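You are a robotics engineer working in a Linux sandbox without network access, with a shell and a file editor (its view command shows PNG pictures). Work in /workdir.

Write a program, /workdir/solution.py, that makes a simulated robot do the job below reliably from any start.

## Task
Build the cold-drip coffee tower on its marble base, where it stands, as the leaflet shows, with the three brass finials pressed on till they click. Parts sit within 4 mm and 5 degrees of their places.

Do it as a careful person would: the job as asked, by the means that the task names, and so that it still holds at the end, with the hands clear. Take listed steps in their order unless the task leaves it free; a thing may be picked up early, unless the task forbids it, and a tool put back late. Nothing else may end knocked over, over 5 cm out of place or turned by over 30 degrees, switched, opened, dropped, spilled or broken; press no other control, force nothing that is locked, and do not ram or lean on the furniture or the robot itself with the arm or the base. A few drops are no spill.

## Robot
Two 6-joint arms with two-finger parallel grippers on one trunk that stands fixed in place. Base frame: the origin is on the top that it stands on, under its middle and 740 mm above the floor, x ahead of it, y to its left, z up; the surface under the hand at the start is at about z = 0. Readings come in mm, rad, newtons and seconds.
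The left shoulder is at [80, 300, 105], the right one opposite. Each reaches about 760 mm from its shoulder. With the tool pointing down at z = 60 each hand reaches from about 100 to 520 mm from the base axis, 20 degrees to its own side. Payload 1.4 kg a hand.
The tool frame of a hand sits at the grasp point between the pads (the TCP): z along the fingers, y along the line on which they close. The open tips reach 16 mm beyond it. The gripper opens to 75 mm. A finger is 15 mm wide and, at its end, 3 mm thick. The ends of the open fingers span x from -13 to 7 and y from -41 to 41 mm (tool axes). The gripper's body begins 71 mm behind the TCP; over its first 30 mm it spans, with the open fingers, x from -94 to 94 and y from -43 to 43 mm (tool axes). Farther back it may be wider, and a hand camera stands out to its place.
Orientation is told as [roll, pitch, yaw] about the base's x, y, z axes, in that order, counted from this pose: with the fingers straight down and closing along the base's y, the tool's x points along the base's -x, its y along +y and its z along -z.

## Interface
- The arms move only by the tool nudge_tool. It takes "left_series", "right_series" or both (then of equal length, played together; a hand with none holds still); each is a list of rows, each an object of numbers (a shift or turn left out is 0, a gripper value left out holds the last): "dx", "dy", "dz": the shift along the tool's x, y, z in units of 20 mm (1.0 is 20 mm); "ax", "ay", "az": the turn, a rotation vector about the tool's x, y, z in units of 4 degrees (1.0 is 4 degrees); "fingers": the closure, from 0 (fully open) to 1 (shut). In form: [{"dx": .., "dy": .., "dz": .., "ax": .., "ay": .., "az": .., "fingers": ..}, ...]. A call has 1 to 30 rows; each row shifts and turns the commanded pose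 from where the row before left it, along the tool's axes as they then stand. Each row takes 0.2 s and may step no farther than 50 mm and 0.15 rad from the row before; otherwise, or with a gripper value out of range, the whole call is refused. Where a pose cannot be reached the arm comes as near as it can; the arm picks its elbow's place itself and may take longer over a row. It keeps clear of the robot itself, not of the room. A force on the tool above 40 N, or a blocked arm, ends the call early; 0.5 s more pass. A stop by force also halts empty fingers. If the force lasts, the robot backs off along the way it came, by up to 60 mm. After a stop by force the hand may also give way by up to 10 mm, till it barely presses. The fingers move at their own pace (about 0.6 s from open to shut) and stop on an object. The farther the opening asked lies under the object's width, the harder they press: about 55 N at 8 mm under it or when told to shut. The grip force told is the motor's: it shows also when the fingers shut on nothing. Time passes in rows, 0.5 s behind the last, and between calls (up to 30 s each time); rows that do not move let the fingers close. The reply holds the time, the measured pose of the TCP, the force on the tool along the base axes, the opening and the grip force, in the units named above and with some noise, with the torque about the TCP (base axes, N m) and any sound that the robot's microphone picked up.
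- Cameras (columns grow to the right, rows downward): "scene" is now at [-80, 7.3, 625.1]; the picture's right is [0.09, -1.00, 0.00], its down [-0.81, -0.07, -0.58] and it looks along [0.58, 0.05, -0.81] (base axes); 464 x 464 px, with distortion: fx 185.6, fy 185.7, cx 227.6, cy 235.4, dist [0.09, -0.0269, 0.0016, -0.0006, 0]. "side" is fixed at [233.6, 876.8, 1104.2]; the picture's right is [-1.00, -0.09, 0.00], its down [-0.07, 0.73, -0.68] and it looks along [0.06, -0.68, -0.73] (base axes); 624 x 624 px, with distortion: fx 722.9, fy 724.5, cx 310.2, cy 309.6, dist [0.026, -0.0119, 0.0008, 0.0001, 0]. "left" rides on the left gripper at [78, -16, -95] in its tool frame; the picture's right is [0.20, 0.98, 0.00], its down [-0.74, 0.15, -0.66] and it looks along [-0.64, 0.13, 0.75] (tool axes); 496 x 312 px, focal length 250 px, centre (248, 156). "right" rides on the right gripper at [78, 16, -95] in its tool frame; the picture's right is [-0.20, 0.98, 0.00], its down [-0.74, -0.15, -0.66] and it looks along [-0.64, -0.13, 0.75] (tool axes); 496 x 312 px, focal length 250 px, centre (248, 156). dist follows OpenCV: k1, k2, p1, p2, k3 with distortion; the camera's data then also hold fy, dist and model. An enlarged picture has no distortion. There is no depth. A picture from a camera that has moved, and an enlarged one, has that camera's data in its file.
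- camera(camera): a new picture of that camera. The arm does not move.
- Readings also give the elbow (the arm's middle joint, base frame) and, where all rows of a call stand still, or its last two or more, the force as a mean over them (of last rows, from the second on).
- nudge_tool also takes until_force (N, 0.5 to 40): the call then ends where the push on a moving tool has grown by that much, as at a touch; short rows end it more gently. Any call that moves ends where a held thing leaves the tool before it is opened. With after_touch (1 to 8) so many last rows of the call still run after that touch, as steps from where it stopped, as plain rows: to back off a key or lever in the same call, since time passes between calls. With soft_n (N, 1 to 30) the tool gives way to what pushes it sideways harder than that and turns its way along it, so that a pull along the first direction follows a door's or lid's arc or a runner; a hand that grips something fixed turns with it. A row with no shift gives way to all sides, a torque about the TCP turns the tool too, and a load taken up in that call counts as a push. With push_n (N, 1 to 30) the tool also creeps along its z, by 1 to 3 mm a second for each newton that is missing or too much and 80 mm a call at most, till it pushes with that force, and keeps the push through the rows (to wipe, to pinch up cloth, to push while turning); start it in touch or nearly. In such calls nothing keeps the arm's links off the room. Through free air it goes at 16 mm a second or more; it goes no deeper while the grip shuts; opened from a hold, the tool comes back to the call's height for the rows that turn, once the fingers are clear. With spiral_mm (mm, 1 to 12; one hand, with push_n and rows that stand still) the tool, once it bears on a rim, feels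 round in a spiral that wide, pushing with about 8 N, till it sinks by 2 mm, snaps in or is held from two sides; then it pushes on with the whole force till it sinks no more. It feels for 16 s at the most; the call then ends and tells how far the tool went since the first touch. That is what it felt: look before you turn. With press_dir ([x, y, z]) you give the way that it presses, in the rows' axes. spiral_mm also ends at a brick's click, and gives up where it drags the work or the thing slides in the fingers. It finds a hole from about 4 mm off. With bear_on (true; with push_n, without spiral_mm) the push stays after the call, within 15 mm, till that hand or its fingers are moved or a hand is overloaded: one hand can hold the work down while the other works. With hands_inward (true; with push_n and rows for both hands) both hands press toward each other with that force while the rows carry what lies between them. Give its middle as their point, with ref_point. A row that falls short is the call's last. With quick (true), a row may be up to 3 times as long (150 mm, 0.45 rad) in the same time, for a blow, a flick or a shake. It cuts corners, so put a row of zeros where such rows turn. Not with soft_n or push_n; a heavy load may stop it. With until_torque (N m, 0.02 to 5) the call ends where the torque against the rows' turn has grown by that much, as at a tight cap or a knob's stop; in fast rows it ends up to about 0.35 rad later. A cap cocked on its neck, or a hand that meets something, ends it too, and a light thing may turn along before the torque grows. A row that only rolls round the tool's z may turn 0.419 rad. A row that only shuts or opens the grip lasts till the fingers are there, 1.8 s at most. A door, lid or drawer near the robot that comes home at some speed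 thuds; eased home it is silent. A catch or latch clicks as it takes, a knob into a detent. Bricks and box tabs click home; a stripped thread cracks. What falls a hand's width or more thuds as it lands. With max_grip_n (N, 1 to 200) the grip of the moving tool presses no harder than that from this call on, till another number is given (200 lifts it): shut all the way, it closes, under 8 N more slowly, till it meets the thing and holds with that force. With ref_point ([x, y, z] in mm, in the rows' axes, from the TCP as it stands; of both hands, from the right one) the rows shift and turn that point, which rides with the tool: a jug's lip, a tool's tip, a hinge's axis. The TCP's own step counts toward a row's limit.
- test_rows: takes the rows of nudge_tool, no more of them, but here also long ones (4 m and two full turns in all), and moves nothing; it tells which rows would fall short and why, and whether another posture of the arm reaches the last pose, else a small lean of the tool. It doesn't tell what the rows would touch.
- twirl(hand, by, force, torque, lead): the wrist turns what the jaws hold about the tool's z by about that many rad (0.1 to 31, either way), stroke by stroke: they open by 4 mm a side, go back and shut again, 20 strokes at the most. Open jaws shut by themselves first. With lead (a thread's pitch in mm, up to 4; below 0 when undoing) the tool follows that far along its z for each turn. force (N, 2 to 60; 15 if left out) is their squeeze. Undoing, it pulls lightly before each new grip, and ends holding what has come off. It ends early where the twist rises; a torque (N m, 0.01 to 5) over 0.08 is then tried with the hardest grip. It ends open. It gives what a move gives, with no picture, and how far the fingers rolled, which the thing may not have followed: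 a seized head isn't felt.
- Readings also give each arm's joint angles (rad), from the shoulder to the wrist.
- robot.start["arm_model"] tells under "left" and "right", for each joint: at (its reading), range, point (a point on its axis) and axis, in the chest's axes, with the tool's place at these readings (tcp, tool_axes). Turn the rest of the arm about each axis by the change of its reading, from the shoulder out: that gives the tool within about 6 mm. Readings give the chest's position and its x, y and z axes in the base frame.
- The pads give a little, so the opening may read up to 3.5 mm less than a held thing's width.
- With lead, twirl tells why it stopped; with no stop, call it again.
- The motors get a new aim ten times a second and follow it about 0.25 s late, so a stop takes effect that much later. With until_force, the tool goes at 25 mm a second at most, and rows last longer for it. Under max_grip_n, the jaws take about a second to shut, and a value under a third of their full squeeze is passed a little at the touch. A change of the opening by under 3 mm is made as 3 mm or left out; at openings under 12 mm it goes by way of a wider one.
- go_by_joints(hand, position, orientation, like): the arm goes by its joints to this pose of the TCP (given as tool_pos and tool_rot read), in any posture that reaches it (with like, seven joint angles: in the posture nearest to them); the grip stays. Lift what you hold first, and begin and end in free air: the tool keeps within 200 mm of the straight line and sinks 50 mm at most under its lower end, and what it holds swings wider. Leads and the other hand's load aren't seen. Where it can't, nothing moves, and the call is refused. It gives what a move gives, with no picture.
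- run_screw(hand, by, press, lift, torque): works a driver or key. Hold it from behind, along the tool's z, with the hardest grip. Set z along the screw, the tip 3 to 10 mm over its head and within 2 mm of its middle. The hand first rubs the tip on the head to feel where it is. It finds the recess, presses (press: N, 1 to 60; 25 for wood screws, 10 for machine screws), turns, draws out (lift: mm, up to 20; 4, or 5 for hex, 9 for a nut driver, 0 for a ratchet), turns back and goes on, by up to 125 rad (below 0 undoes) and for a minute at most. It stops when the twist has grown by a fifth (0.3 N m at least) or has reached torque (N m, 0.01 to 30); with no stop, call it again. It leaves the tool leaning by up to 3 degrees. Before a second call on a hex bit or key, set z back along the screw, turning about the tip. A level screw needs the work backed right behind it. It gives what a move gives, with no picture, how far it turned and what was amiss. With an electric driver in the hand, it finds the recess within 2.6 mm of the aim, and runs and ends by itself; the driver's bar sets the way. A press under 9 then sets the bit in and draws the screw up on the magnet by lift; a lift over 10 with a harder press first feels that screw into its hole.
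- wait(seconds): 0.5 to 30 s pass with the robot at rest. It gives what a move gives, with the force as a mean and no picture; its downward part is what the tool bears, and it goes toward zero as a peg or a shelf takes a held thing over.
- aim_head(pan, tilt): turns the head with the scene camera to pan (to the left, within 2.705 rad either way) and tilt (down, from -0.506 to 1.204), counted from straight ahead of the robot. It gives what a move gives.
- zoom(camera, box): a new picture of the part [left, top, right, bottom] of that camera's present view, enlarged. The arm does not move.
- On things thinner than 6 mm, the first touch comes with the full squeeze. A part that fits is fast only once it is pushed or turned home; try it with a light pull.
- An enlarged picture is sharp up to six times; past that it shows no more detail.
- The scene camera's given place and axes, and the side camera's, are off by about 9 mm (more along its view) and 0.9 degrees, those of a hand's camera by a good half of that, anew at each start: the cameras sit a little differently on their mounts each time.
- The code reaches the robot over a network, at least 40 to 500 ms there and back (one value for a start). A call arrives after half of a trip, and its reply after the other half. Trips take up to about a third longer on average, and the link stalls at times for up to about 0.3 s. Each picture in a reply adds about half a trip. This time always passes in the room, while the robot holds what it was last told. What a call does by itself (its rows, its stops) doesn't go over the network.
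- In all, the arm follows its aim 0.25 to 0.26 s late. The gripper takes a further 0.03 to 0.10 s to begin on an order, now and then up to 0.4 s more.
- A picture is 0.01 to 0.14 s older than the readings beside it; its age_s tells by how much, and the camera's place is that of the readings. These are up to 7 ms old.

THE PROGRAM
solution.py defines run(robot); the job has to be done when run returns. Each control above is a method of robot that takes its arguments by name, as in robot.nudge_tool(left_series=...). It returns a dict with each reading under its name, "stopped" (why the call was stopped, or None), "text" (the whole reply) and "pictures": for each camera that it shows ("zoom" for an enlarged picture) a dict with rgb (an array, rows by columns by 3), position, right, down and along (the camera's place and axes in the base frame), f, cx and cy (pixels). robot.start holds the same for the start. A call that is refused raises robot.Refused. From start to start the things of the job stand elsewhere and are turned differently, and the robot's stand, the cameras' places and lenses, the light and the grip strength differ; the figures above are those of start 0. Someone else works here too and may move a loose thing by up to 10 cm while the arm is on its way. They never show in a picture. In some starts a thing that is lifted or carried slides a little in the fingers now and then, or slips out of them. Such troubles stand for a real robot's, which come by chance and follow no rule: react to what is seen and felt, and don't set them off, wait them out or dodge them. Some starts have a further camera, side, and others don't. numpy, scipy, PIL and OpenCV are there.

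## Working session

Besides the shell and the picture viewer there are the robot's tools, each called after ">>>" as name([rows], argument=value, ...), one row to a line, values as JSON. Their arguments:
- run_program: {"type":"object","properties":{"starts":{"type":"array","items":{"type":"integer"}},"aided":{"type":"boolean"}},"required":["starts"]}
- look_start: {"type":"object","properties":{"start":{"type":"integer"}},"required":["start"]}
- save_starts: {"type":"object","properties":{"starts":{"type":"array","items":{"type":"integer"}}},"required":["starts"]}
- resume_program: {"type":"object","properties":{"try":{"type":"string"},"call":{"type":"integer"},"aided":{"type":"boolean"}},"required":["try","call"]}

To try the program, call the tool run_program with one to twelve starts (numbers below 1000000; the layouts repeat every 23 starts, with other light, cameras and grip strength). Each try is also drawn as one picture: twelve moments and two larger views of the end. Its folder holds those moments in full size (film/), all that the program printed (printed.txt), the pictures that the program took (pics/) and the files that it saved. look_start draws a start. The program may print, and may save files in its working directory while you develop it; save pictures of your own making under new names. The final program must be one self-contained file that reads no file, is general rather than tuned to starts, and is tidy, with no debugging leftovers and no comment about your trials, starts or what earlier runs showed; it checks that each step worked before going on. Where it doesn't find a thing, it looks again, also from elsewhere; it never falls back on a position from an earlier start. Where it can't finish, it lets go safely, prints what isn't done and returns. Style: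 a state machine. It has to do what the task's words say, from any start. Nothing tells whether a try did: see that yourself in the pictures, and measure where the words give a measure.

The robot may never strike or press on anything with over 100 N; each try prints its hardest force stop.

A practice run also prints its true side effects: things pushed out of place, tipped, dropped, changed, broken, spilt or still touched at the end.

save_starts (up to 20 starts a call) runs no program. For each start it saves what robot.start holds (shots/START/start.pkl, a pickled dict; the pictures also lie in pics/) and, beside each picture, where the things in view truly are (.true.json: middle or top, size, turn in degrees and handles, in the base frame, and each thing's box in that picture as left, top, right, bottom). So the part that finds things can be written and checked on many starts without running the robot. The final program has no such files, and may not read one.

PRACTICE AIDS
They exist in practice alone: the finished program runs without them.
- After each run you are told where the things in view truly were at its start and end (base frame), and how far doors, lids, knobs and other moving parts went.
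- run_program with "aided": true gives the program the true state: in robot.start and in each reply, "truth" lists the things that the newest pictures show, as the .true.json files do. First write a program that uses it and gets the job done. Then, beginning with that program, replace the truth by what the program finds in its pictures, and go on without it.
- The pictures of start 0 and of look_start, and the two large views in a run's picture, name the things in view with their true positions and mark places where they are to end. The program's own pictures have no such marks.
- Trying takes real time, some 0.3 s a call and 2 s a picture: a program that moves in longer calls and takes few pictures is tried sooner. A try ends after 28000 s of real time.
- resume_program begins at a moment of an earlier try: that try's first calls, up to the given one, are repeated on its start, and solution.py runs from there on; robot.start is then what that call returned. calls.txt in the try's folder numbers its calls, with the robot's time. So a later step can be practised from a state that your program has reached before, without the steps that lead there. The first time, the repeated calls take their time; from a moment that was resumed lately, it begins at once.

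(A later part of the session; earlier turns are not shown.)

```bash
cd /workdir && cat src/gs_search.py src/h_hands.py
```

```text
# --------------------------------------------------------------------------------------------------- searching

# Mean and spread of log(red / green), log(green / blue) and log(green), taking the mat for a neutral grey.
MATERIALS = {name: np.array(colour, np.float32) for name, colour in {
    'table': [(0.234, 0.295, -0.075), (0.05, 0.06, 0.2)],
    'mat': [(0.01, 0.015, 0.02), (0.03, 0.035, 0.15)],
    'black': [(0, 0, -1.2), (0.09, 0.09, 0.35)],
    'white': [(0.01, 0, 0.45), (0.03, 0.04, 0.15)],
    'steel': [(0, 0.01, -0.3), (0.03, 0.04, 0.2)],
    'oak': [(0.28, 0.45, -0.5), (0.04, 0.06, 0.16)],
    'cork': [(0.34, 0.42, -0.53), (0.06, 0.09, 0.2)],
    'walnut': [(0.28, 0.21, -0.85), (0.06, 0.08, 0.3)],
    'brass': [(0.25, 0.9, -0.15), (0.09, 0.28, 0.42)],
    'amber': [(0.45, 0.73, -0.45), (0.06, 0.18, 0.14)],
    'blue': [(-0.32, -0.25, -0.33), (0.07, 0.06, 0.18)]}.items()}
BACKGROUND = ('table', 'mat', 'black')
VOXEL = 6
SEARCH_LOW, SEARCH_HIGH = np.array([70, -570, 0]), np.array([700, 570, 170])
LEAN = 14 * DEG
COARSE_SHIFTS = np.transpose(grid(np.linspace(-9, 9, 9), np.linspace(-9, 9, 9), [-3, 0, 3, 6]))


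def log_colours(view):
    red, green, blue = np.moveaxis(np.log(cv2.pyrDown(view.picture['rgb']) + np.float32(4)), -1, 0)
    return np.stack([red - green, green - blue, green], -1)


def colour_cast(views):
    """By how much a camera's colours are off, judged by the wooden top that fills much of its views."""
    colours = np.vstack([log_colours(view).reshape(-1, 3) for view in views])
    return np.median(colours[np.abs(colours[:, :2].sum(1) - 0.575) < 0.225], 0) - MATERIALS['table'][0]


def likelihood(colours, material):
    mean, deviation = MATERIALS[material]
    return np.exp(-0.5 * np.sum(np.square((colours - mean) / deviation), -1)) / deviation.prod()


def holder_tops(world, kind):
    """The poses in which a thing of this kind can lie on the holders: it has to be wide and flat."""
    return [world.mat.pose @ pose((*at, HOLDER_TOP)) for at in HOLDERS if kind in (LID, SCREEN)]


class Search:
    """Finds things in a set of views: their colour tells where they may be, and their edges decide."""
    LEAST, SURE = 11.5, 19

    def __init__(self, world, views):
        self.world, self.views = world, views
        self.colours = [log_colours(view) - view.arm.colour_cast for view in views]
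        self.in_sight = [self.uncovered(view) for view in views]
        self.floors = self.floor_points()
        top = np.maximum(SEARCH_HIGH, (self.floors[:, 2].max() + 60) * UP)
        self.shape = tuple(((top - SEARCH_LOW) // VOXEL).astype(int))

    @staticmethod
    def uncovered(view):
        """Where no arm is in the way, for the pixels of log_colours."""
        rows, columns = grid(np.arange(1.5, view.size[1], 4), np.arange(1.5, view.size[0], 4))
        points = view.eye + 300 * view.rays(np.c_[columns, rows])
        covered = view.own_arm.hides(view.eye, points, own=True) | view.other_arm.hides(view.eye, points, own=False)
        return ~covered.reshape(view.size[::-1] // 4).repeat(2, 0).repeat(2, 1)

    def floor_points(self):
        """Where a thing may rest: on the table, on the mat and on the tops of wide, level things."""
        x, y = grid(*(np.arange(low, high, VOXEL) for low, high in zip(SEARCH_LOW[:2], SEARCH_HIGH)))
        points = np.c_[x, y, 0 * x]
        if not self.world.mat:
            return points + MAT_TOP * UP
        local = apply(inverse(self.world.mat.pose), points)[:, None, :2]
        on_mat, *others = ((local > ROOM[1:, 0, :2]) & (local < ROOM[1:, 1, :2])).all(2).T
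        floors = [(points + MAT_TOP * on_mat[:, None] * UP)[~np.any(others, 0)]]
        for thing in self.world.things:
            for _, outer, _, top, *at in thing.kind.tubes[thing.kind.tubes[:, 1] > 50]:
                centre = apply(thing.pose, np.array([[*at, top]]))[0]
                floors.append(points[norm(points[:, :2] - centre[:2]) < outer] + centre * UP)
        return np.vstack(floors)

    def unexplained(self, view):
        """A weight for the pixels of log_colours that is low on the known things."""
        weight = np.ones(view.size[::-1] // 2, np.float32)
        circle = turn(2, np.arange(16) * math.pi / 8)[..., 0]
        for thing in self.world.things:
            for _, outer, bottom, top, x, y in thing.kind.tubes:
                rims = np.vstack([(outer + 3) * circle + [x, y, z] for z in (bottom, top)])
                pixels, depth = view.project(apply(thing.pose, rims))
                if depth.min() > 30:
                    cv2.fillConvexPoly(weight, cv2.convexHull(np.int32(pixels / 2 + 0.5)), 0.06)
        return weight

    def volume(self, material):
        """For each voxel, how much more the views show the material there than round about it."""
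        totals = np.zeros(self.shape + (2,), np.float32)
        for view, colours, in_sight in zip(self.views, self.colours, self.in_sight):
            own, weight = likelihood(colours, material), in_sight * self.unexplained(view)
            others = sum(likelihood(colours, other) for other in BACKGROUND) + 2
            layers = np.dstack([weight * own / (own + others), weight])
            lens = np.c_[view.focal * LEVEL[:, :2] / 2, np.r_[view.centre / 2, 1]] @ view.pose[:3, :3].T
            (x, y, z), corner = VOXEL * lens.T, lens @ (SEARCH_LOW - view.eye)
            found = [cv2.warpPerspective(layers, np.c_[y, x, corner + level * z], self.shape[1::-1],
                                         flags=cv2.INTER_LINEAR | cv2.WARP_INVERSE_MAP)
                     for level in range(self.shape[2])]
            depth = sum(np.float32(k * step[2]) for k, step in zip(np.indices(self.shape, sparse=True), (x, y, z)))
            depth = np.maximum(depth + np.float32(corner[2]), 1e-3)
            totals += np.stack(found, 2) * np.minimum(np.minimum(depth / 80, 350 / depth), 1)[..., None] ** 2
        shares = totals[..., 0] / (totals[..., 1] + 0.7)
        return shares - 0.8 * cv2.blur(shares, (17, 17))

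    def cells(self, points):
        """The flat index into a volume for each of these offsets from its corner."""
        return np.rint(points / VOXEL).astype(int) @ [self.shape[1] * self.shape[2], self.shape[2], 1]

    @staticmethod
    def stances(kind):
        """The poses, over the origin, in which a thing of this kind may rest or lean."""
        leaning = kind.resting(np.full(8, LEAN), np.arange(8) * math.pi / 4)
        return kind.stances(24) if len(kind.spins) > 1 else np.vstack([leaning, kind.stances(24)])

    def free(self, kind, T):
        """Whether a thing at this pose would keep out of the known things."""
        spheres = kind.spheres()
        return all((tube_distances(apply(T, spheres[:, :3]), tube_rows(thing.pose, thing.kind.tubes)).min(1)
                    > 0.2 * spheres[:, 3] - 3).all() for thing in self.world.things)

    def suspects(self, kind, count):
        """Yields for up to count spots, the likeliest first, the poses in which the thing may be there."""
        floors, cells = self.floors, self.cells(self.floors - SEARCH_LOW)
        stances, volume = self.stances(kind), self.volume(kind.coat[0])
        coats = self.cells(apply(stances, kind.coat_points()))
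        matches = np.array([volume.take(coat[:, None] + cells, mode='clip').mean(0) for coat in coats])
        favour = np.where(stances[:, 2, 2, None] > 0.999, 1.4, 1)
        for _ in range(8 * count):
            stance, place = np.unravel_index(np.argmax(matches * favour), matches.shape)
            best, distances = matches[stance, place], norm((floors - floors[place]) * [1, 1, 6])
            if best < 0.08 or not count:
                return
            near = np.flatnonzero(distances < 10 + kind.height / 5)
            places = near[np.argmax(matches[:, near], 1)]
            shares = matches[np.arange(len(stances)), places] / best
            poses = [shifted(stances[i], floors[places[i]]) for i in np.argsort(-shares) if shares[i] > 0.7]
            poses = [T for T in poses if self.free(kind, T)]
            matches[np.ix_(shares > 0.7, distances < 10 + kind.radius / 2)] = 0
            if poses:
                count -= 1
                self.best = best  #dbg
                yield poses

    def sights(self, kind, T, count):
        """The views that show most of a thing at this pose, each with its test for hidden points."""
        sights = [(view, self.world.hidden_test(view)) for view in self.views]
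        sizes = [len(Outline(view, kind, T, hidden, 8)) for view, hidden in sights]
        return [sights[i] for i in np.argsort(sizes)[::-1][:count] if sizes[i] >= max(sizes) / 3 and sizes[i] > 4]

    def refine(self, sights, kind, T):
        """Fits the thing near one pose. Returns the score of the fit and its pose."""
        covariance, first = spread(3, 7 * DEG), Outline(sights[0][0], kind, T, sights[0][1])
        start = first.search(covariance / 4) if len(sights) == 1 and len(first) else np.zeros(6)
        fit = fit_edges(sights, kind, T, covariance, start)
        if not fit or not self.free(kind, T := twist(T, fit.step)):
            return 0, T
        return np.mean([edge_match([sight], kind, T, FINE_SHIFTS, 0.3).max() for sight in sights]), T

    def trial(self, kind, poses):
        """Fits the thing at one spot. Returns the score of the best fit and its pose."""
        sights = self.sights(kind, poses[0], 4)
        if len(sights) < min(2, len(self.views)):
            return 0, poses[0]
        matches = np.array([edge_match(sights, kind, T, COARSE_SHIFTS, 2.2) for T in poses])
        results = [self.refine(sights, kind, shifted(poses[i], COARSE_SHIFTS[np.argmax(matches[i])]))
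                   for i in np.argsort(-matches.max(1))[:5]]
        results += [self.refine(sights, kind, T) for T in kind.reversals(max(results, key=itemgetter(0))[1])]
        self.results = [round(r[0]) for r in results]  #dbg
        return max(results, key=itemgetter(0))

    def find(self, kind, count):
        """Adds up to count things of this kind to the world and returns them."""
        found, doubtful = [], []

        def accept(score, T):
            if len(found) < count and score > self.LEAST and self.free(kind, T):
                found.append(self.world.add(kind, T, spread(3, 4 * DEG), anchor=self.world.base))
                found[-1].sure = score > self.SURE and kind is not FINIAL

        for top in holder_tops(self.world, kind):
            score, T = self.trial(kind, [top])
            dbg('   holder', kind.name, score)  #dbg
            if score > self.SURE:
                accept(score, T)
        for poses in self.suspects(kind, count + 3 if len(found) < count else 0):
            score, T = self.trial(kind, poses)
            dbg('   trial', kind.name, getattr(self, 'results', None), 'colour %.2f' % self.best, T is not None and (along(T, kind.height / 2).round(), T[:3, 2]))  #dbg
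            if score > self.SURE:
                accept(score, T)
            else:
                doubtful.append((score, T))
            if len(found) == count:
                break
        for score, T in sorted(doubtful, key=itemgetter(0), reverse=True):
            accept(score, T)
        return found


# ------------------------------------------------------------------------------------------------------ moving

PICTURE_SIZE = np.array([496, 312])
FOCAL_LENGTH = 250
FRICTION_LAG = np.array([0.14, 0.2, 0.17, 0.2, 0.18, 0.2]) * DEG


class Setback(Exception):
    """A step did not go as planned; the job goes on from what is then seen."""


class Hands:
    """Moves the arms, works the fingers and takes pictures; all readings go into the world model."""

    def __init__(self, robot, world):
        self.robot, self.world = robot, world
        self.heard, self.settled = '', False
        for arm in world.arms:
            arm.command = arm.q

    def call(self, control, **arguments):
        reply = getattr(self.robot, control)(**arguments)
        self.settled = control == 'wait'
        self.world.read(reply)
        dbg_call(self, control, arguments, reply)  #dbg
        self.heard += str(reply.get('heard', ''))
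        return reply

    def play(self, arm, commands, pause=1, **options):
        """Plays one row for each set of commanded joint angles. Tells whether all of them ran."""
        commands = np.vstack([arm.command, commands])
        DBG['rows'] = (arm.side, commands)  #dbg
        steps = between(arm.nominal(commands[:-1]), arm.nominal(commands[1:]))
        counts = np.ceil(np.maximum(norm(steps[:, :3]) / 46, norm(steps[:, 3:]) / 0.14) + 1e-9).astype(int)
        legs = [np.linspace(a, b, count + 1)[1:] for a, b, count in zip(commands, commands[1:], counts)]
        poses = arm.nominal(np.vstack([arm.command] + legs))
        steps = between(pose(), inverse(poses[:-1]) @ poses[1:]) / np.repeat([20, 4 * DEG], 3)
        rows = [dict(zip(('dx', 'dy', 'dz', 'ax', 'ay', 'az'), map(float, step))) for step in steps]
        rows += [{'dx': 0.0}] * pause
        for first in range(0, len(rows), 30):
            reply = self.call('nudge_tool', **{f'{arm.side}_series': rows[first:first + 30]}, **options)
            if reply['stopped'] or any('out of reach' in key for key in reply):
                arm.command = arm.q
                return False
        arm.command = commands[-1]
        return True

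    def follow(self, arm, way, push=0, learn=0.5):
        """Plays one row for each set of joint angles, with the command ahead by as much as the soft joints trail.

        They trail by their friction, by the sag under a load, which is learnt from where they come to rest, and
        by what it takes to push down with a force of push.
        """
        onward = way[-1] - np.vstack([arm.q, way])[max(-len(way) - 1, -3)]
        lead = FRICTION_LAG * np.tanh(onward / (0.15 * DEG)) + push * arm.lead_per_newton(way[-1])
        share = np.minimum(np.arange(1, len(way) + 1) / min(len(way), 4), 1)[:, None]
        trail = between(arm.nominal(arm.q), arm.nominal(arm.command))
        done = self.play(arm, arm.displaced(way + share * lead, share * arm.sag + (1 - share) * trail))
        arm.learn_sag(way[-1], done * learn)
        return done

    def go(self, arm, goal):
        if not self.try_to_go(arm, goal):
            raise Setback(f'the {arm.side} arm has no free way')

    def try_to_go(self, arm, goal):
        """Takes the arm, with what it holds, to these joint angles. Tells whether there was a free way.

        The arm cuts corners, so it goes slowly round them and where there is little room.
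        """
        load = load_spheres(arm.held.kind, arm.held.local) if arm.held else None
        outside = Obstacles(self.world, arm).clearance(arm.q[None], arm.opening, load)[0] > 0
        obstacles = Obstacles(self.world, arm, wary=outside)

        def clearance(q):
            return obstacles.clearance(q, arm.opening, load)

        way = route(clearance, arm.q, goal)
        if way is None:
            return False
        way = np.vstack([arm.q, way])
        legs = np.diff(way, axis=0) * JOINT_LEVERS
        bends = np.pad(angle_between(legs[:-1], legs[1:]), 1)
        poses, pace, chosen = arm.nominal(way), np.clip(clearance(way) / (1 + 1.5 * bends), 9, 45), [0]
        for i in range(1, len(way) - 1):
            step = between(poses[chosen[-1]], poses[i + 1])
            limit = min(pace[chosen[-1]:i + 2].min(), 12 + 0.5 * travel(way[i], goal), 12 * len(chosen))
            if norm(step[:3]) + 100 * norm(step[3:]) > limit or norm(step[3:]) > 0.12:
                chosen.append(i)
        if not self.follow(arm, way[chosen[1:] + [-1]]):
            raise Setback(f'the {arm.side} arm was stopped on its way')
        return True

    def park(self, arm):
        if travel(arm.q, REST) > 30:
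            self.go(arm, REST)

    def slide(self, arm, T, pace=8, **options):
        """Moves the tool straight to a true pose, by pace mm a row. Tells whether nothing stopped it."""
        step = between(arm.tool(), T)
        count = max(1, math.ceil(norm(step[:3]) / pace), math.ceil(norm(step[3:]) / 0.05))
        return self.follow(arm, arm.joints(twist(arm.tool(), np.linspace(0, 1, count + 1)[1:, None] * step)), **options)

    def steer(self, arm, T, tolerance, tries=3, pace=8):
        """Slides the tool to a pose, and again for as long as it is off by more than the tolerance."""
        for _ in range(tries):
            error = between(arm.tool(), T)
            dbg('   steer', error[:3].round(1), (error[3:] / DEG).round(1))  #dbg
            if max(norm(error[:2]), abs(error[2]) / 2, norm(error[3:]) / (2 * DEG)) < tolerance:
                break
            if not self.slide(arm, T, pace):
                raise Setback(f'the {arm.side} hand was stopped')

    def set_fingers(self, arm, opening, **options):
        if abs(opening - arm.opening) > 1.5:
            closure = float(np.clip(1 - opening / FULL_OPENING, 0, 1))
            self.call('nudge_tool', **{f'{arm.side}_series': [{'fingers': closure}]}, **options)

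    def picture(self, arm, points=None):
        """A view from the arm's camera: all of it, or enlarged to what frames the points."""
        if not self.settled:
            self.call('wait', seconds=0.5)
        box = None if points is None else framing(apply(inverse(arm.camera.pose), points))
        if box:
            picture = self.robot.zoom(camera=arm.side, box=box)['pictures']['zoom']
        else:
            picture = self.robot.camera(camera=arm.side)['pictures'][arm.side]
        DBG['calls'] += 1  #dbg
        return View(arm, self.world.other(arm), self.world.readings, picture)


def framing(points):
    """The box of a hand camera's picture that frames points given in its axes; None if that is nearly all of it."""
    pixels = PICTURE_SIZE / 2 + FOCAL_LENGTH * points[:, :2] / np.maximum(points[:, 2:], 20)
    low, high = np.clip([pixels.min(0), pixels.max(0)], 0, PICTURE_SIZE)
    share = max(((high - low) / PICTURE_SIZE).max(), 0.2)
    if share > 0.9:
        return None
    half = share * PICTURE_SIZE / 2
    middle = np.clip((low + high) / 2, half, PICTURE_SIZE - half)
    return np.r_[middle - half, middle + half].clip(0).tolist()


def load_spheres(kind, local):
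    spheres = kind.spheres()
    return np.c_[apply(local, spheres[:, :3]), spheres[:, 3]]
```

```bash
cd /workdir && cat src/i_grasps.py src/j_eyes.py; cat dbg.py; cat build.sh
```

```text
# ------------------------------------------------------------------------------------------------------ grasps

SLANT_STEP = 5 * DEG
SLANTS = np.arange(-180 * DEG, 179 * DEG, SLANT_STEP)
SPINS = np.arange(0, 359 * DEG, 15 * DEG)
HOVER = 14
STAND_OFF = 40


@dataclass
class Handling:
    """How a kind of part is handled.

    grips are (height on its axis, mm toward the fingertips, mm off its axis, tilt of the line on which the fingers
    close), the best one first, and width is how wide the part is there.
    depth is how far it goes into its seat and proud how far short of that it may stop, squeeze the force of the grip,
    room the gap at each open finger, leeway and fall how far it may be tilted and above its seat when it is let go,
    period the spin after which it fits again, and press the most force that it may take to snap it home.
    """
    grips: list
    width: float
    depth: float
    proud: float = 2.5
    squeeze: float = 200
    room: float = 8
    leeway: float = 0
    fall: float = 0
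    period: float = SPINS[1]
    press: float = 0

    @property
    def opening(self):
        return min(self.width + 2 * self.room, FULL_OPENING)

    @property
    def rise(self):
        return min(self.depth, 35) + HOVER

    def holds(self, opening):
        """Whether shut fingers that read this opening have the part by its grip."""
        return -7 < opening - self.width < 4.5


POST_HANDLING = Handling([(height, 3, 0, 0) for height in (58, 75, 92)], 18.6, depth=11)
HANDLING = {
    CARAFE: Handling([(80, 5, 0, 0)], 52.6, depth=3, squeeze=30, room=10),
    LONG_POST: POST_HANDLING,
    SHORT_POST: POST_HANDLING,
    SHELF: Handling([(8, 8, 47, 0), (8, 8, -47, 0)], 57, depth=PIN_LENGTH, room=7.5, period=120 * DEG),
    CUP: Handling([(70, 0, 0, 0)], 56, depth=STEP, squeeze=30, room=9),
    FILTER: Handling([(42, 9, 0, 0)], 14, depth=52.5, room=5, fall=4),
    SCREEN: Handling([(21, 9, 0, 0)], 30, depth=5),
    FINIAL: Handling([(17, 8, 0, 0), (17, 11.5, 0, 0), (13.25, 10, 0, 90 * DEG)], 22, depth=11, proud=4.5, room=6.5,
                     press=26),
    TANK: Handling([(68, 0, 0, 0), (88, 0, 0, 0)], 56, depth=STEP, squeeze=30, room=9),
    LID: Handling([(26.5, 8, 0, 0)], 19.6, depth=7, proud=4, leeway=16 * DEG),
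}


def putting_by(kind):
    """The handling for setting a part down on its way; it may be tilted so far that its far end drops a little."""
    leeway = min(math.atan(11 / max(kind.radius, kind.height / 2)), 21 * DEG)
    return replace(HANDLING[kind], depth=0, proud=8, leeway=leeway, fall=0, period=SPINS[1], press=0)


@dataclass
class Plan:
    """One arm's way to move a part: grasp is the tool's pose in the part's frame; rest is a stop on the way."""
    cost: float = np.inf
    arm: Arm = None
    part: Body = None
    grasp: np.ndarray = None
    rest: np.ndarray = None


def cheapest(plans):
    """The best of the plans, or None if none of them can be done."""
    return min((plan for plan in plans if np.isfinite(plan.cost)), key=lambda plan: plan.cost, default=None)


def grasp_poses(kind):
    """The tool's poses in a part's frame, by grip, slant and spin, and what each grip and slant costs."""
    height, pad, offset, tilt = np.array(HANDLING[kind].grips, float).T
    centres, tips = pose(np.c_[0 * pad, offset, height], turn(0, tilt)), pose(-pad[:, None] * UP)
    grasps = centres[:, None] @ pose(R=turn(1, -SLANTS) @ DOWNWARD) @ tips[:, None]
    costs = 0.4 * np.abs(SLANTS - 45 * DEG) + (0.25 * np.arange(len(pad)) * (offset == 0) + tilt)[:, None]
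    return pose(R=turn(2, SPINS)) @ grasps[:, :, None], costs


def stance_costs(obstacles, tools, opening, rise, press=0):
    """What it costs the arm to work at these tool poses, rise mm above them and pressing down; inf where it can't."""
    arm, shape, tools = obstacles.arm, tools.shape[:-2], tools.reshape(-1, 4, 4)
    costs = np.full(len(tools), np.inf)
    q = arm.joints(tools)
    lead = press * arm.lead_per_newton(q) if press else 0 * q
    room = np.min([slack(q), slack(arm.joints(shifted(tools, rise * UP))), slack(q + lead) + 0.04], 0)
    lowest = apply(tools, arm.bulk[:, :3])[..., 2] - arm.bulk[:, 3]
    able = np.flatnonzero((room > 0.025) & (lowest.min(1) > 0))
    if len(able):
        fingers, rest = obstacles.gaps(q[able], opening)
        cost = (0.04 / (room[able] - 0.01) + 1.5 * np.exp(-fingers / 3) + 3 * np.exp(-rest / 10)
                + 0.15 * np.sum(q[able, 4:] ** 2, 1) + 0.06 * q[able, 4] ** 8 + 2 * np.abs(lead[able]).max(1))
        costs[able] = np.where((fingers > -1) & (rest > 2), cost, np.inf)
    return costs.reshape(shape)


def station(world, arm, part, T, wanted=None, press=0):
    """The stance costs for all grasps of a part at this pose, or for the wanted grips and slants alone."""
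    handling, (grasps, _) = HANDLING[part.kind], grasp_poses(part.kind)
    costs = np.full(grasps.shape[:3], np.inf)
    wanted = np.ones(grasps.shape[:2], bool) if wanted is None else wanted
    if wanted.any():
        obstacles = Obstacles(world, arm, {part: T}, parked=True, wary=False)
        costs[wanted] = stance_costs(obstacles, T @ grasps[wanted], handling.opening, handling.rise, press)
    return costs


def arrival(world, arm, part, seat, handling):
    """What it costs to bring a part in each grasp to a seat: it may be spun on the way, and tilted a little."""
    costs = station(world, arm, part, shifted(seat, handling.fall * UP), press=handling.press)
    costs = np.min([np.roll(costs, k, 2) for k in range(0, len(SPINS), round(handling.period / SPINS[1]))], 0)
    reach = int(handling.leeway / SLANT_STEP)
    return np.min([np.roll(costs, k, 1) + 0.5 * abs(k) for k in range(-reach, reach + 1)], 0)


def best_grasp(world, arm, part, onward, failed, rest=None):
    """The plan for the grasp that costs least, with what it costs onward; grasps like the failed ones cost more."""
    grasps, preference = grasp_poses(part.kind)
    costs = onward + preference[..., None] + station(world, arm, part, part.pose, np.isfinite(onward).any(2))
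    for plan in failed:
        if plan.arm is arm and plan.part is part:
            costs += 0.7 * np.exp(-np.square(angle_between(grasps[..., :3, 2], plan.grasp[:3, 2]) / (20 * DEG)))
    index = np.unravel_index(np.argmin(costs), costs.shape)
    return Plan(costs[index], arm, part, grasps[index], rest)


def plan_move(world, parts, seat, failed):
    """The cheapest way to bring one of these parts, all of one kind, straight to the seat; None if there is none."""
    plans = []
    for arm in world.arms:
        onward = arrival(world, arm, parts[0], seat, HANDLING[parts[0].kind])
        plans += [best_grasp(world, arm, part, onward, failed) for part in parts]
    return cheapest(plans)


def resting_places(world, part):
    """Poses in which a part can be put by: at free spots of the table and on empty holders."""
    kind, site = part.kind, world.mat.pose
    taken = np.vstack([tube_rows(thing.pose, thing.kind.tubes) for thing in world.things if thing is not part])
    spots = np.transpose(grid(np.arange(-230, 100, 15), np.arange(-345, 346, 15)))
    off_mat = np.maximum(ROOM[1, 0, :2] - spots, spots - ROOM[1, 1, :2]).max(1)
    spots = apply(site, np.c_[spots, -MAT_TOP * (off_mat > 0)])
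    room = np.minimum(tube_distances(spots + 20 * UP, taken).min(1), 2 * np.abs(off_mat)).clip(None, 110)
    places = []
    for handy in ((230, 0, 0), (330, 250, 0), (330, -250, 0)):
        best = np.argmax(room - 0.3 * norm(spots - handy))
        if room[best] > max(kind.radius, kind.height / 2) + 10:
            places += list(shifted(kind.stances(8), spots[best]))
    return places + [top for top in holder_tops(world, kind) if tube_distances(along(top, 8)[None], taken).min() > 22]


def stopovers(world, part, seat):
    """Yields the resting places for a part, each with what it costs to take it on from there to its seat."""
    onward = {arm: arrival(world, arm, part, seat, HANDLING[part.kind]) for arm in world.arms}
    for rest in resting_places(world, part):
        yield rest, min((costs + station(world, arm, part, rest, np.isfinite(costs).any(2))).min()
                        for arm, costs in onward.items())


def plan_detour(world, part, seat, failed):
    """The cheapest way to put a part by so that a new grasp takes it to its seat; None if there is none."""
    handling = putting_by(part.kind)
    return cheapest(best_grasp(world, arm, part, cost + arrival(world, arm, part, rest, handling), failed, rest)
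                    for rest, cost in stopovers(world, part, seat) if np.isfinite(cost) for arm in world.arms)


def plan_placing(world, arm, seat, handling):
    """What it costs the arm to set what it holds on a seat, and the best pose for it, seen from the seat."""
    part, R = arm.held, seat[:3, :3]
    reach = int(handling.leeway / (2 * DEG))
    spins, tilts = grid(np.arange(0, 359 * DEG, handling.period), np.arange(-reach, reach + 1) * 2 * DEG)
    turns = turn(2, spins) @ rotation(tilts[:, None] * unit(part.local[1, :3] * [1, 1, 0]))
    lifts = (part.kind.foot_height(angle_between((R @ turns)[..., 2], UP))
             - part.kind.foot_height(angle_between(R[:, 2], UP)))
    fits = pose(lifts[:, None] * R[2], turns)
    tools = shifted(seat @ fits, handling.fall * UP) @ inverse(part.local)
    costs = stance_costs(Obstacles(world, arm, parked=True, wary=False), tools, arm.opening + handling.room,
                         handling.depth - handling.fall + HOVER / 2, handling.press)
    costs += 0.15 * np.abs(tilts) / DEG
    return costs.min(), fits[np.argmin(costs)]


def plan_putting_by(world, plan, seat):
    """The plan changed so that what its arm holds is set down, best where it can be taken on; None if it can't be."""
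    handling = putting_by(plan.part.kind)
    return cheapest(replace(plan, cost=min(cost, 30) + plan_placing(world, plan.arm, rest, handling)[0], rest=rest)
                    for rest, cost in stopovers(world, plan.part, seat))


def stand_off(world, arm, tool, opening):
    """A pose from which the open hand comes to this pose of the tool, or to which it leaves, on a free line."""
    angles = np.arange(-60, 61, 15) * DEG
    ways = np.outer(np.sin(angles), tool[:3, 0]) - np.outer(np.cos(angles), tool[:3, 2])
    lengths = np.array([0.15, 0.3, 0.5, 0.75, 1]) * STAND_OFF
    poses = shifted(tool, ways[:, None] * lengths[:, None])
    q = arm.joints(poses.reshape(-1, 4, 4))
    gaps = Obstacles(world, arm, wary=False).gaps(q, opening)
    fingers, rest = np.reshape(gaps, (2, len(ways), -1))
    costs = (np.sum(np.exp(-fingers / 3) + 2 * np.exp(-rest / 8), 1) + 0.1 * np.abs(angles)
             + 100 * np.maximum(0.04 - slack(q), 0).reshape(len(ways), -1).max(1))
    return poses[np.argmin(costs), -1]


# ----------------------------------------------------------------------------------------------------- looking

KIT = {SHELF: 2, TANK: 1, CUP: 1, LONG_POST: 3, SHORT_POST: 3, CARAFE: 1, LID: 1, FILTER: 1, SCREEN: 1, FINIAL: 3}
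# Spots on the table that the left camera looks at in a survey; the right one takes their mirror images.
SURVEY_SPOTS = [(420, 20), (420, 20), (520, 200), (480, 380), (480, 380), (300, 380), (220, 200), (220, -60)]


def frame_round(kind, poses, margin):
    """Points that a picture has to frame to show a thing at all these poses with a margin."""
    spheres = kind.spheres()
    points = apply(np.array(poses), spheres[:, :3]).reshape(-1, 1, 3)
    return (points + (margin + spheres[:, 3].max()) * np.r_[LEVEL, -LEVEL]).reshape(-1, 3)


class Eyes:
    """Aims the hand cameras and brings what they see into the world model."""

    def __init__(self, hands):
        self.hands, self.world = hands, hands.world
        self.aims = []

    def missing(self):
        """How many parts of each kind have not been found."""
        counts = {kind: count - sum(thing.kind is kind for thing in self.world.things) for kind, count in KIT.items()}
        return {kind: count for kind, count in counts.items() if count}

    def aim(self, arm, spot, size, distance, elevation, unlike=(), spared=()):
        """Takes the camera to where it sees a spot from another side than before. Tells whether it got there."""
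        for _ in range(3):
            earlier = [eye for aimed, eye in self.aims if norm(aimed - spot) < 30][-3:]
            q = viewpoint(self.world, arm, spot, size, distance, elevation, [*unlike, *earlier], dict.fromkeys(spared))
            if q is None:
                break
            self.aims.append((spot, (arm.tool(q) @ arm.camera.local)[:3, 3]))
            if self.hands.try_to_go(arm, q):
                self.hands.set_fingers(arm, FULL_OPENING)
                return True
        return False

    def look(self, arm, things, points=None, leeway=None):
        """Takes a picture and measures the things in it. Returns the support for each that shows."""
        view = self.hands.picture(arm, points)
        supports = self.world.observe(view, things, leeway)
        dbg_view(self.world, view, things, supports)  #dbg
        return supports

    def nearest_arm(self, spot):
        """The arm that is to look at a spot, with the other one out of its way."""
        arm = min(self.world.arms, key=lambda arm: norm(arm.foot[:3, 3] - spot) + CHANCE.uniform(0, 120))
        self.hands.park(self.world.other(arm))
        return arm

    def survey(self):
        """Looks over the whole table with both arms for the base and for all parts that are missing."""
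        world, views = self.world, []
        world.uncharted = [PARTS_ANYWHERE]
        for arm in world.arms:
            self.hands.park(world.other(arm))
            views += [self.hands.picture(arm) for x, y in SURVEY_SPOTS
                      if self.aim(arm, np.array([x, arm.sign * y, 20]), 100, 310, 52 * DEG)]
        dbg_views(views)  #dbg
        if not world.base:
            self.calibrate(views)
            self.find_base(views)
        self.search(views)
        world.uncharted = []

    def calibrate(self, views):
        """Learns each camera's colour cast, and its place on the hand from the fingers, which all its views share."""
        for arm in self.world.arms:
            own = [view for view in views if view.arm is arm]
            if len(own) < 3:
                raise Setback(f'the {arm.side} camera has too few views')
            arm.colour_cast = colour_cast(own)
            blend = dict(own[0].picture, rgb=np.mean([view.picture['rgb'] for view in own], 0))
            if not self.world.measure_fingers(View(arm, self.world.other(arm), None, blend)):
                raise Setback(f'the {arm.side} camera does not make out its fingers')

    def find_base(self, views):
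        """Finds the marble base by its colour and rim, then its pins; the mat lies square under it."""
        world = self.world
        for view in world.revisit(views):
            view.pose = view.arm.camera.pose
        search = Search(world, views)
        for poses in search.suspects(BARE_BASE, 4):
            T = pose(poses[0][:3, 3])
            sights = search.sights(BARE_BASE, T, 5)
            fits = [world.fit(view, BARE_BASE, T, [], spread(20, 3 * DEG)) for view, _ in sights]
            dbg('   base?', T[:3, 3], [fit and round(fit.support, 2) for fit in fits])  #dbg
            if sum(fit.support > 0.66 for fit in fits if fit) > 2:
                break
        else:
            raise Setback('the marble base is not in sight')
        world.base = base = world.add(BARE_BASE, T, spread(20, 0.05 * DEG, 0.5, 2 * DEG))
        for view in world.revisit([view for view, _ in sights] + views):
            world.measure(view, base)
        world.mat = world.add(MAT, pose(base.pose[:3, 3]), spread(3, 0.01 * DEG, 0.1, 1 * DEG), anchor=base)
        for view in world.revisit(views):
            world.observe(view, [base, world.mat])
        spun = base.pose @ pose(R=turn(2, FINE_SPINS))
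        matches = [sum(edge_match([sight], BASE, T, FINE_SHIFTS, 1).max() for sight in sights) for T in spun]
        base.kind, base.local = BASE, spun[np.argmax(matches)]
        dbg('   base', base.pose[:3, 3], 'spin', np.argmax(matches) * 2 - 60, np.round(np.max(matches) - np.percentile(matches, [90, 50]), 2))  #dbg
        for view in world.revisit(view for view, _ in sights):
            world.observe(view, [base, world.mat])

    def search(self, views):
        """Finds the missing parts in the views and measures them there."""
        world = self.world
        for view in world.revisit(views):
            world.lock(view)
        search = Search(world, views)
        found = [thing for kind, count in self.missing().items() for thing in search.find(kind, count)]
        for view in world.revisit(views):
            supports = world.observe(view, found)
            dbg_view(world, view, found, supports)  #dbg
        return found

    def search_round(self, box):
        """Looks from three sides for what has gone astray in an uncharted box."""
        spot = box.mean(0) + 20 * UP
        arm = self.nearest_arm(spot)
        views = [self.hands.picture(arm) for _ in range(3) if self.aim(arm, spot, 160, 290, 55 * DEG)]
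        dbg_views(views)  #dbg
        if views:
            self.search(views)

    def inspect(self, thing):
        """Takes a close look at a thing, across its axis, to tell how it lies; it is lost if that doesn't show it."""
        world, kind = self.world, thing.kind
        arm, size = self.nearest_arm(thing.middle), max(kind.height, 2 * kind.radius)
        end_on = [thing.middle + way * thing.pose[:3, 2] + UP for way in (1, -1) if kind.reversals(thing.pose)]
        if not self.aim(arm, thing.middle, size, max(190, 130 + size), 50 * DEG, end_on, [thing]):
            thing.sure = True
            return
        self.look(arm, [])
        view = self.hands.picture(arm, frame_round(kind, [thing.pose], 22))
        dbg_views([view])  #dbg
        world.lose(thing)
        for thing in Search(world, [view]).find(kind, 1):
            world.measure(view, thing)
            dbg_view(world, view, [thing], {})  #dbg
            thing.sure = True
            world.uncharted.pop()




# ---- development hooks
import pickle, time, os, traceback
np.set_printoptions(suppress=True, linewidth=200, precision=2)
DBG = {'calls': 0, 'views': 0, 'truth': [], 'log': open('log.txt', 'w')}
def dbg(*a):
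    print(*a, file=DBG['log'], flush=True)
def dbg_twist(A, B):
    d = between(A, B); return '%s %s' % (d[:3].round(1), (d[3:] / DEG).round(1))
def dbg_call(hands, control, arguments, reply):
    DBG['calls'] += 1
    known = ('time', 'left_', 'right_', 'left joints allow', 'right joints allow', 'chest', 'head pan', 'stops so', 'stopped', 'text', 'pictures', 'truth')
    odd = {k: v for k, v in reply.items() if not k.startswith(known)}
    if reply['stopped'] or odd or 'push_n' in arguments:
        dbg('   !!', reply['stopped'], odd, [l for l in reply['text'].split('\n') if not l.startswith(known)][:6])
        if 'rows' in DBG:
            with open('rows_%d.pkl' % DBG['calls'], 'wb') as f: pickle.dump((DBG['rows'], [a.q for a in hands.world.arms], reply['text']), f)
def dbg_state(job, state):
    w = job.world
    dbg('[%s] t=%.0f cpu=%.0f call=%d' % (state.name, w.readings['time'], time.process_time(), DBG['calls']))
    if state in (State.CHOOSE, State.SEAT, State.RECOVER):
        robot = job.robot; job.hands.robot = job.robot = None
        readings, w.readings = w.readings, {k: v for k, v in w.readings.items() if k != 'pictures'}
        with open('state_%d.pkl' % DBG['calls'], 'wb') as f: DbgPickler(f).dump((job, state.name))
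        job.hands.robot = job.robot = robot; w.readings = readings
    if STOP and eval(STOP): raise KeyError('stop')
class DbgPickler(pickle.Pickler):
    def persistent_id(self, o):
        if isinstance(o, (Kind, type)):
            for k, v in globals().items():
                if v is o: return k
        return None
class DbgUnpickler(pickle.Unpickler):
    def persistent_load(self, k): return globals()[k]
def dbg_draw(world, view, things, scale=1.5):
    im = cv2.resize((255 * (view.picture['rgb'][:, :, ::-1] / 255) ** 0.7).astype(np.uint8), None, fx=scale, fy=scale, interpolation=cv2.INTER_CUBIC)
    for t in things:
        o = Outline(view, t.kind, t.pose, world.hidden_test(view, [t]), 7)
        for p in (o.pixels + 0.5) * scale - 0.5: cv2.circle(im, (int(p[0] * 16), int(p[1] * 16)), 10, (0, 255, 0), -1, cv2.LINE_AA, 4)
    return im[::-1, ::-1]
def dbg_pack(view):
    return dict(side=view.arm.side, pose=view.pose, pic={k: v for k, v in view.picture.items() if k != 'rgb'}, png=cv2.imencode('.png', view.picture['rgb'])[1],
                readings={k: v for k, v in view.readings.items() if k != 'pictures'})
def dbg_views(views):
    with open('set_%d.pkl' % DBG['calls'], 'wb') as f: pickle.dump([dbg_pack(v) for v in views], f)
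    dbg('   set_%d' % DBG['calls'], len(views))
def dbg_view(world, view, things, supports):
    DBG['views'] += 1
    cv2.imwrite('v%03d.jpg' % DBG['views'], dbg_draw(world, view, things))
    with open('v%03d.pkl' % DBG['views'], 'wb') as f:
        pickle.dump(dict(dbg_pack(view), things=[(t.kind.name, t.pose, t.holder is not None, t in things) for t in world.things],
                         arms=[(a.q, a.errors.copy(), a.opening) for a in world.arms]), f)
    dbg('   v%03d' % DBG['views'], view.arm.side[0], 'lock', getattr(view, 'locked', None), ' '.join('%s:%.2f' % (t.kind.name.split()[0], s) for t, s in supports.items()))
STOP = ''
def run(robot):
    try:
        if RESUME:
            with open(RESUME, 'rb') as f: job, state = DbgUnpickler(f).load()
            job.hands.robot = job.robot = robot; DBG['calls'] = int(RESUME.split('_')[-1][:-4])
            job.run(State[state])
        else:
            Job(robot).run()
    except Exception:
        dbg(traceback.format_exc()); print(traceback.format_exc()[-300:])
#!/bin/bash
# build.sh dev [state.pkl] [exp.py] | final
cd /workdir
if [ "$1" = dev ]; then (cat src/*.py dbg.py $3; echo "RESUME = '$2'") > solution.py
else cat src/*.py | grep -v '#dbg$' > solution.py; fi
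python -c "import ast;ast.parse(open('/workdir/solution.py').read())"; wc -l solution.py
```

```bash
cd /workdir/runs/025_start75 && grep -n "SETBACK\|^water tank\|^lid\|^drip" log.txt; n=$(grep -n "^water tank" log.txt | head -1 | cut -d: -f1); sed -n "$((n-2)),$((n+110))p" log.txt | cut -c1-190
```

```text
416:drip screen right cost 2.8 slant 45 from [ 500. -344.   17.] [0. 0. 1.] rest False
432:SETBACK drip screen the right arm has no free way
753:water tank right cost 4.8 slant 105 from [ 471. -273.   34.] [-0.29 -0.96  0.01] rest False
780:SETBACK water tank what is to bear the part is not as it was
820:lid right cost 2.7 slant 55 from [ 567. -243.   19.] [0.18 0.01 0.98] rest False
823:SETBACK lid the part is not where it was
846:lid right cost 4.0 slant 50 from [ 574. -241.   15.] [0.03 0.01 1.  ] rest False
875:SETBACK lid what is to bear the part is not as it was
899:lid right cost 2.0 slant 65 from [ 501. -164.   61.] [ 0.04 -0.06  1.  ] rest False
920:SETBACK lid what is to bear the part is not as it was
931:SETBACK lid what is to bear the part is not as it was
956:lid left cost 2.5 slant 65 from [ 501. -165.   61.] [-0.04 -0.07  1.  ] rest False
984:SETBACK lid what is to bear the part is not as it was
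1011:SETBACK lid what is to bear the part is not as it was
1014:lid right cost 1.1 slant 80 from [426.  -5. 359.] [0. 0. 1.] rest False
1017:SETBACK lid the part is not where it was
   offset [ 0.1 -0.   0.1] [0.1 0.6 0. ] F [ 0.87 -0.87  0.56] doubt 0.31
[CHOOSE] t=1371 cpu=306 call=776
water tank right cost 4.8 slant 105 from [ 471. -273.   34.] [-0.29 -0.96  0.01] rest False
[REACH] t=1371 cpu=307 call=776
   v214 r lock 0.54 water:0.66
[GRASP] t=1390 cpu=308 call=781
   steer [-19.3 -33.    6.6] [-0.3  0.1 -6.4]
   steer [0.3 1.4 0.5] [ 0.1 -0.3  0. ]
   steer [  8.2   4.7 -21.9] [ 0.1 -0.3  0. ]
   v215 r lock 0.7 water:0.72
   steer [  4.4   2.6 -16.7] [ 0.2  0.2 -0.3]
   steer [-0.1  0.3 -0.8] [ 0.   0.1 -0.1]
   gap 55.5 for 56
   steer [ 0.  0. 46.] [0. 0. 0.]
   steer [3.1 1.2 7.7] [-0.1 -1.2  0.2]
   steer [2.2 0.2 2.5] [ 0.  -0.9 -0. ]
   v216 r lock None water:0.75
   in hand [ 0.1  0.6 -1.2] [0.  0.1 0.3] gap 55.5
[CARRY] t=1404 cpu=309 call=791
   v217 r lock None water:0.79
   WIDE water tank 0.27 0.79 [-6.  -0.8 -0.8] [ 0.7 -0.3  0. ] 
   v218 l lock 0.72 shelf:0.81 water:0.79 short:0.85
   offset [-4.8  3.4 63. ] [ 3.4 -2.5  0.2] F [-1.54 -0.6   1.3 ] doubt 0.82
[SEAT] t=1426 cpu=312 call=799
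   steer [  8.7   1.9 -25.2] [-3.4  2.5 -0.2]
   steer [-6.8 -5.4  9.1] [ 1.3 -0.5 -0. ]
   v219 r lock None 
   v220 l lock 0.7 shelf:0.37 water:0.76 short:0.23
   offset [ 2.5 -1.9 25.6] [-2.4  1.3 -0.8] F [ 0.48  0.37 -0.88] doubt 0.61
SETBACK water tank what is to bear the part is not as it was
[RECOVER] t=1431 cpu=313 call=804
   v221 r lock None 
[CARRY] t=1437 cpu=313 call=808
   v222 r lock None water:0.77
   RELOCK 0.7447264524199051 [19.09 -0.04  2.41 -0.   -0.    0.02]
   WIDE water tank 0.31 0.76 [-16.1  -0.6  -3.6] [1.8 1.4 0.1] 
   v223 l lock 0.74 water:0.76 shelf:0.77
   offset [-11.3   7.4  56.5] [ 2.6 -0.6  0.3] F [-0.66  0.51  1.39] doubt 0.75
[SEAT] t=1462 cpu=317 call=816
   steer [ 12.2  -3.3 -18.7] [-2.6  0.6 -0.3]
   steer [ 10.   -6.  -18.2] [-2.2  1.7 -2.4]
   WIDE water tank 0.35 0.77 [17.8  0.1  3.6] [-1.6 -1.2 -0.1] 
   v224 r lock None water:0.77
   WIDE water tank 0.22 0.75 [-18.1   0.8  -1.8] [0.8 0.7 0.1] 
   v225 l lock 0.71 water:0.75 shelf:0.33
   offset [-5.6  7.9 56.5] [ 1.1 -1.8  1.6] F [-4.49 -0.39  3.4 ] doubt 0.68
   steer [  8.4  -6.6 -22. ] [-1.1  1.8 -1.6]
   steer [  6.2  -3.1 -22.5] [-1.8  1.5 -0.5]
   steer [  5.2  -2.  -22.1] [-2.   1.1 -0.6]
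   steer [-5.9  3.6  3.1] [ 2.5 -2.4  1.2]
   aim 10.5 reads [ 1.3 -0.7 20.1] [ 0.5 -0.6 -0.5] F [-0.4 -1.3  1.7]
   push 0.75 reads [ 0.1 -1.6 20.2] [-0.7  0.6 -0.4] F [-0.5 -0.5  0.4]
   push 1.5 reads [-0.2 -1.6 19.1] [-0.5  0.7 -0.5] F [-0.9  0.5  0.2]
   push 3 reads [-2.1 -1.2 16.6] [-0.9  1.1 -0.1] F [-0.9 -0.7  2.4]
   push 3 reads [-1.9 -0.9 15.6] [-0.9  0.9  0.1] F [-1.3 -0.2  2.5]
   push 4.5 reads [-3.1 -1.4  1.4] [-2.   2.9  0.1] F [-0.3  0.2  2.7]
   push 4.5 reads [-2.4 -0.4 -0.5] [-0.3  1.6 -0. ] F [-1.7  0.4  3.7]
   push 4.5 reads [-2.5  0.2 -0.5] [ 0.   1.5 -0.4] F [-1.6 -0.4  3.8]
   v226 r lock None water:0.50 shelf:0.89
   WIDE water tank 0.64 0.84 [-0.7 -0.8 -4.3] [-1.4 -1.5 -0. ] 
   v227 l lock 0.72 water:0.84 shelf:0.72
   offset [-0.6 -0.8  1. ] [-1.2 -0.8 -0.3] F [-0.98 -0.26  0.43] doubt 4.16
[RELEASE] t=1516 cpu=321 call=837
[CHECK] t=1523 cpu=321 call=840
   v228 r lock 0.79 shelf:0.87 short:0.71
   RELOCK 0.7122582805125094 [-18.56   1.01   0.23   0.    -0.    -0.02]
   v229 l lock 0.71 water:0.82 shelf:0.86
   offset [-0.7 -0.8 -0.1] [-0.1  0.6 -0. ] F [0.59 0.75 0.13] doubt 0.98
[CHOOSE] t=1524 cpu=323 call=843
lid right cost 2.7 slant 55 from [ 567. -243.   19.] [0.18 0.01 0.98] rest False
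[REACH] t=1524 cpu=323 call=843
   v230 r lock 0.42 lid:0.26
SETBACK lid the part is not where it was
[RECOVER] t=1545 cpu=326 call=849
[CHOOSE] t=1545 cpu=326 call=849
[FIND] t=1545 cpu=326 call=849
   set_860 3
   holder lid 0
   holder lid 5.546171298255513
   trial lid [16, 16, 16, 16, 16] colour 0.41 (array([ 574., -240.,   15.]), array([0.02, 0.01, 1.  ]))
   trial lid [8, 4, 4, 5, 4] colour 0.34 (array([ 569., -236.,   21.]), array([ 0.77,  0.08, -0.63]))
   trial lid [6, 5, 5, 4, 4] colour 0.31 (array([ 542., -236.,   29.]), array([-0.7 ,  0.02, -0.71]))
   trial lid [9, 8, 5, 5, 3] colour 0.28 (array([ 567., -237.,   21.]), array([ 0.65, -0.03, -0.76]))
   v231 r lock 0.75 lid:0.72
   v232 r lock 0.75 lid:0.74
   v233 r lock 0.51 lid:0.36
[CHOOSE] t=1569 cpu=334 call=860
[FIND] t=1569 cpu=334 call=860
   v234 r lock 0.75 
   set_864 1
   holder lid 0
   holder lid 14.322916666666666
   trial lid [30, 30, 16, 17, 30] colour 0.45 (array([ 574., -241.,   15.]), array([0.03, 0.  , 1.  ]))
   v235 r lock None 
[CHOOSE] t=1582 cpu=336 call=864
lid right cost 4.0 slant 50 from [ 574. -241.   15.] [0.03 0.01 1.  ] rest False
[REACH] t=1582 cpu=337 call=864
   v236 r lock 0.6 lid:0.67
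[GRASP] t=1593 cpu=337 call=868
   steer [-1.2  4.3 -1.8] [0.2 0.2 0.4]
   steer [0.8 0.3 0.6] [-0.  -0.1  0.1]
   steer [ -3.8  -0.8 -22.9] [-0.  -0.1  0.1]
   v237 r lock 0.64 lid:0.71
   steer [ -2.4  -1.7 -15.8] [-0.2  0.1 -0.2]
   steer [-0.4  0.3  0.2] [ 0.2 -0.  -0.2]
   gap 18.8 for 19.6
   steer [ 0.  0. 21.] [0. 0. 0.]
   steer [ 0.4 -1.   4.1] [ 0.1 -0.6 -0.1]
   v238 r lock 0.67 lid:0.79
   in hand [-0.1 -0.  -0.5] [0.2 0.4 0. ] gap 18.8
[CARRY] t=1603 cpu=338 call=877
   v239 r lock 0.12 lid:0.78 water:0.10
   v240 l lock 0.33 water:0.13 lid:0.77 shelf:0.88
```

```bash
cd /workdir && cat mont.py | head -20; python mont.py v/m1.png 3 600 runs/025_start75/v{216,217,218,219,220,222,223,225,226,227,228,229}.jpg; ls runs/025_start75 | grep -v "^v[0-9]\|^set_\|^state_" ; ls runs/025_start75/film
```

```text
import sys,cv2,numpy as np
def montage(files,out,cols=3,w=600,labels=None):
    ims=[]
    for i,f in enumerate(files):
        im=cv2.imread(f) if isinstance(f,str) else f
        s=w/im.shape[1]; im=cv2.resize(im,None,fx=s,fy=s,interpolation=cv2.INTER_CUBIC if s>1 else cv2.INTER_AREA)
        lab=labels[i] if labels else (f[-32:] if isinstance(f,str) else str(i))
        cv2.putText(im,lab,(4,14),0,0.45,(0,255,255),1)
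        ims.append(im)
    h=max(i.shape[0] for i in ims)
    rows=(len(ims)+cols-1)//cols
    M=np.zeros((rows*h,cols*w,3),np.uint8)
    for k,im in enumerate(ims):
        M[k//cols*h:k//cols*h+im.shape[0],k%cols*w:k%cols*w+im.shape[1]]=im[:, :w]
    cv2.imwrite(out,M)
if __name__=='__main__':
    montage(sys.argv[4:],sys.argv[1],int(sys.argv[2]),int(sys.argv[3]))
calls.txt
film
film.png
log.txt
pics
printed.txt
rows_686.pkl
rows_727.pkl
rows_770.pkl
solution.py
00_0s.png
01_56s.png
02_97s.png
03_197s.png
04_299s.png
05_474s.png
06_651s.png
07_946s.png
08_1106s.png
09_1366s.png
10_1600s.png
11_1952s.png
```

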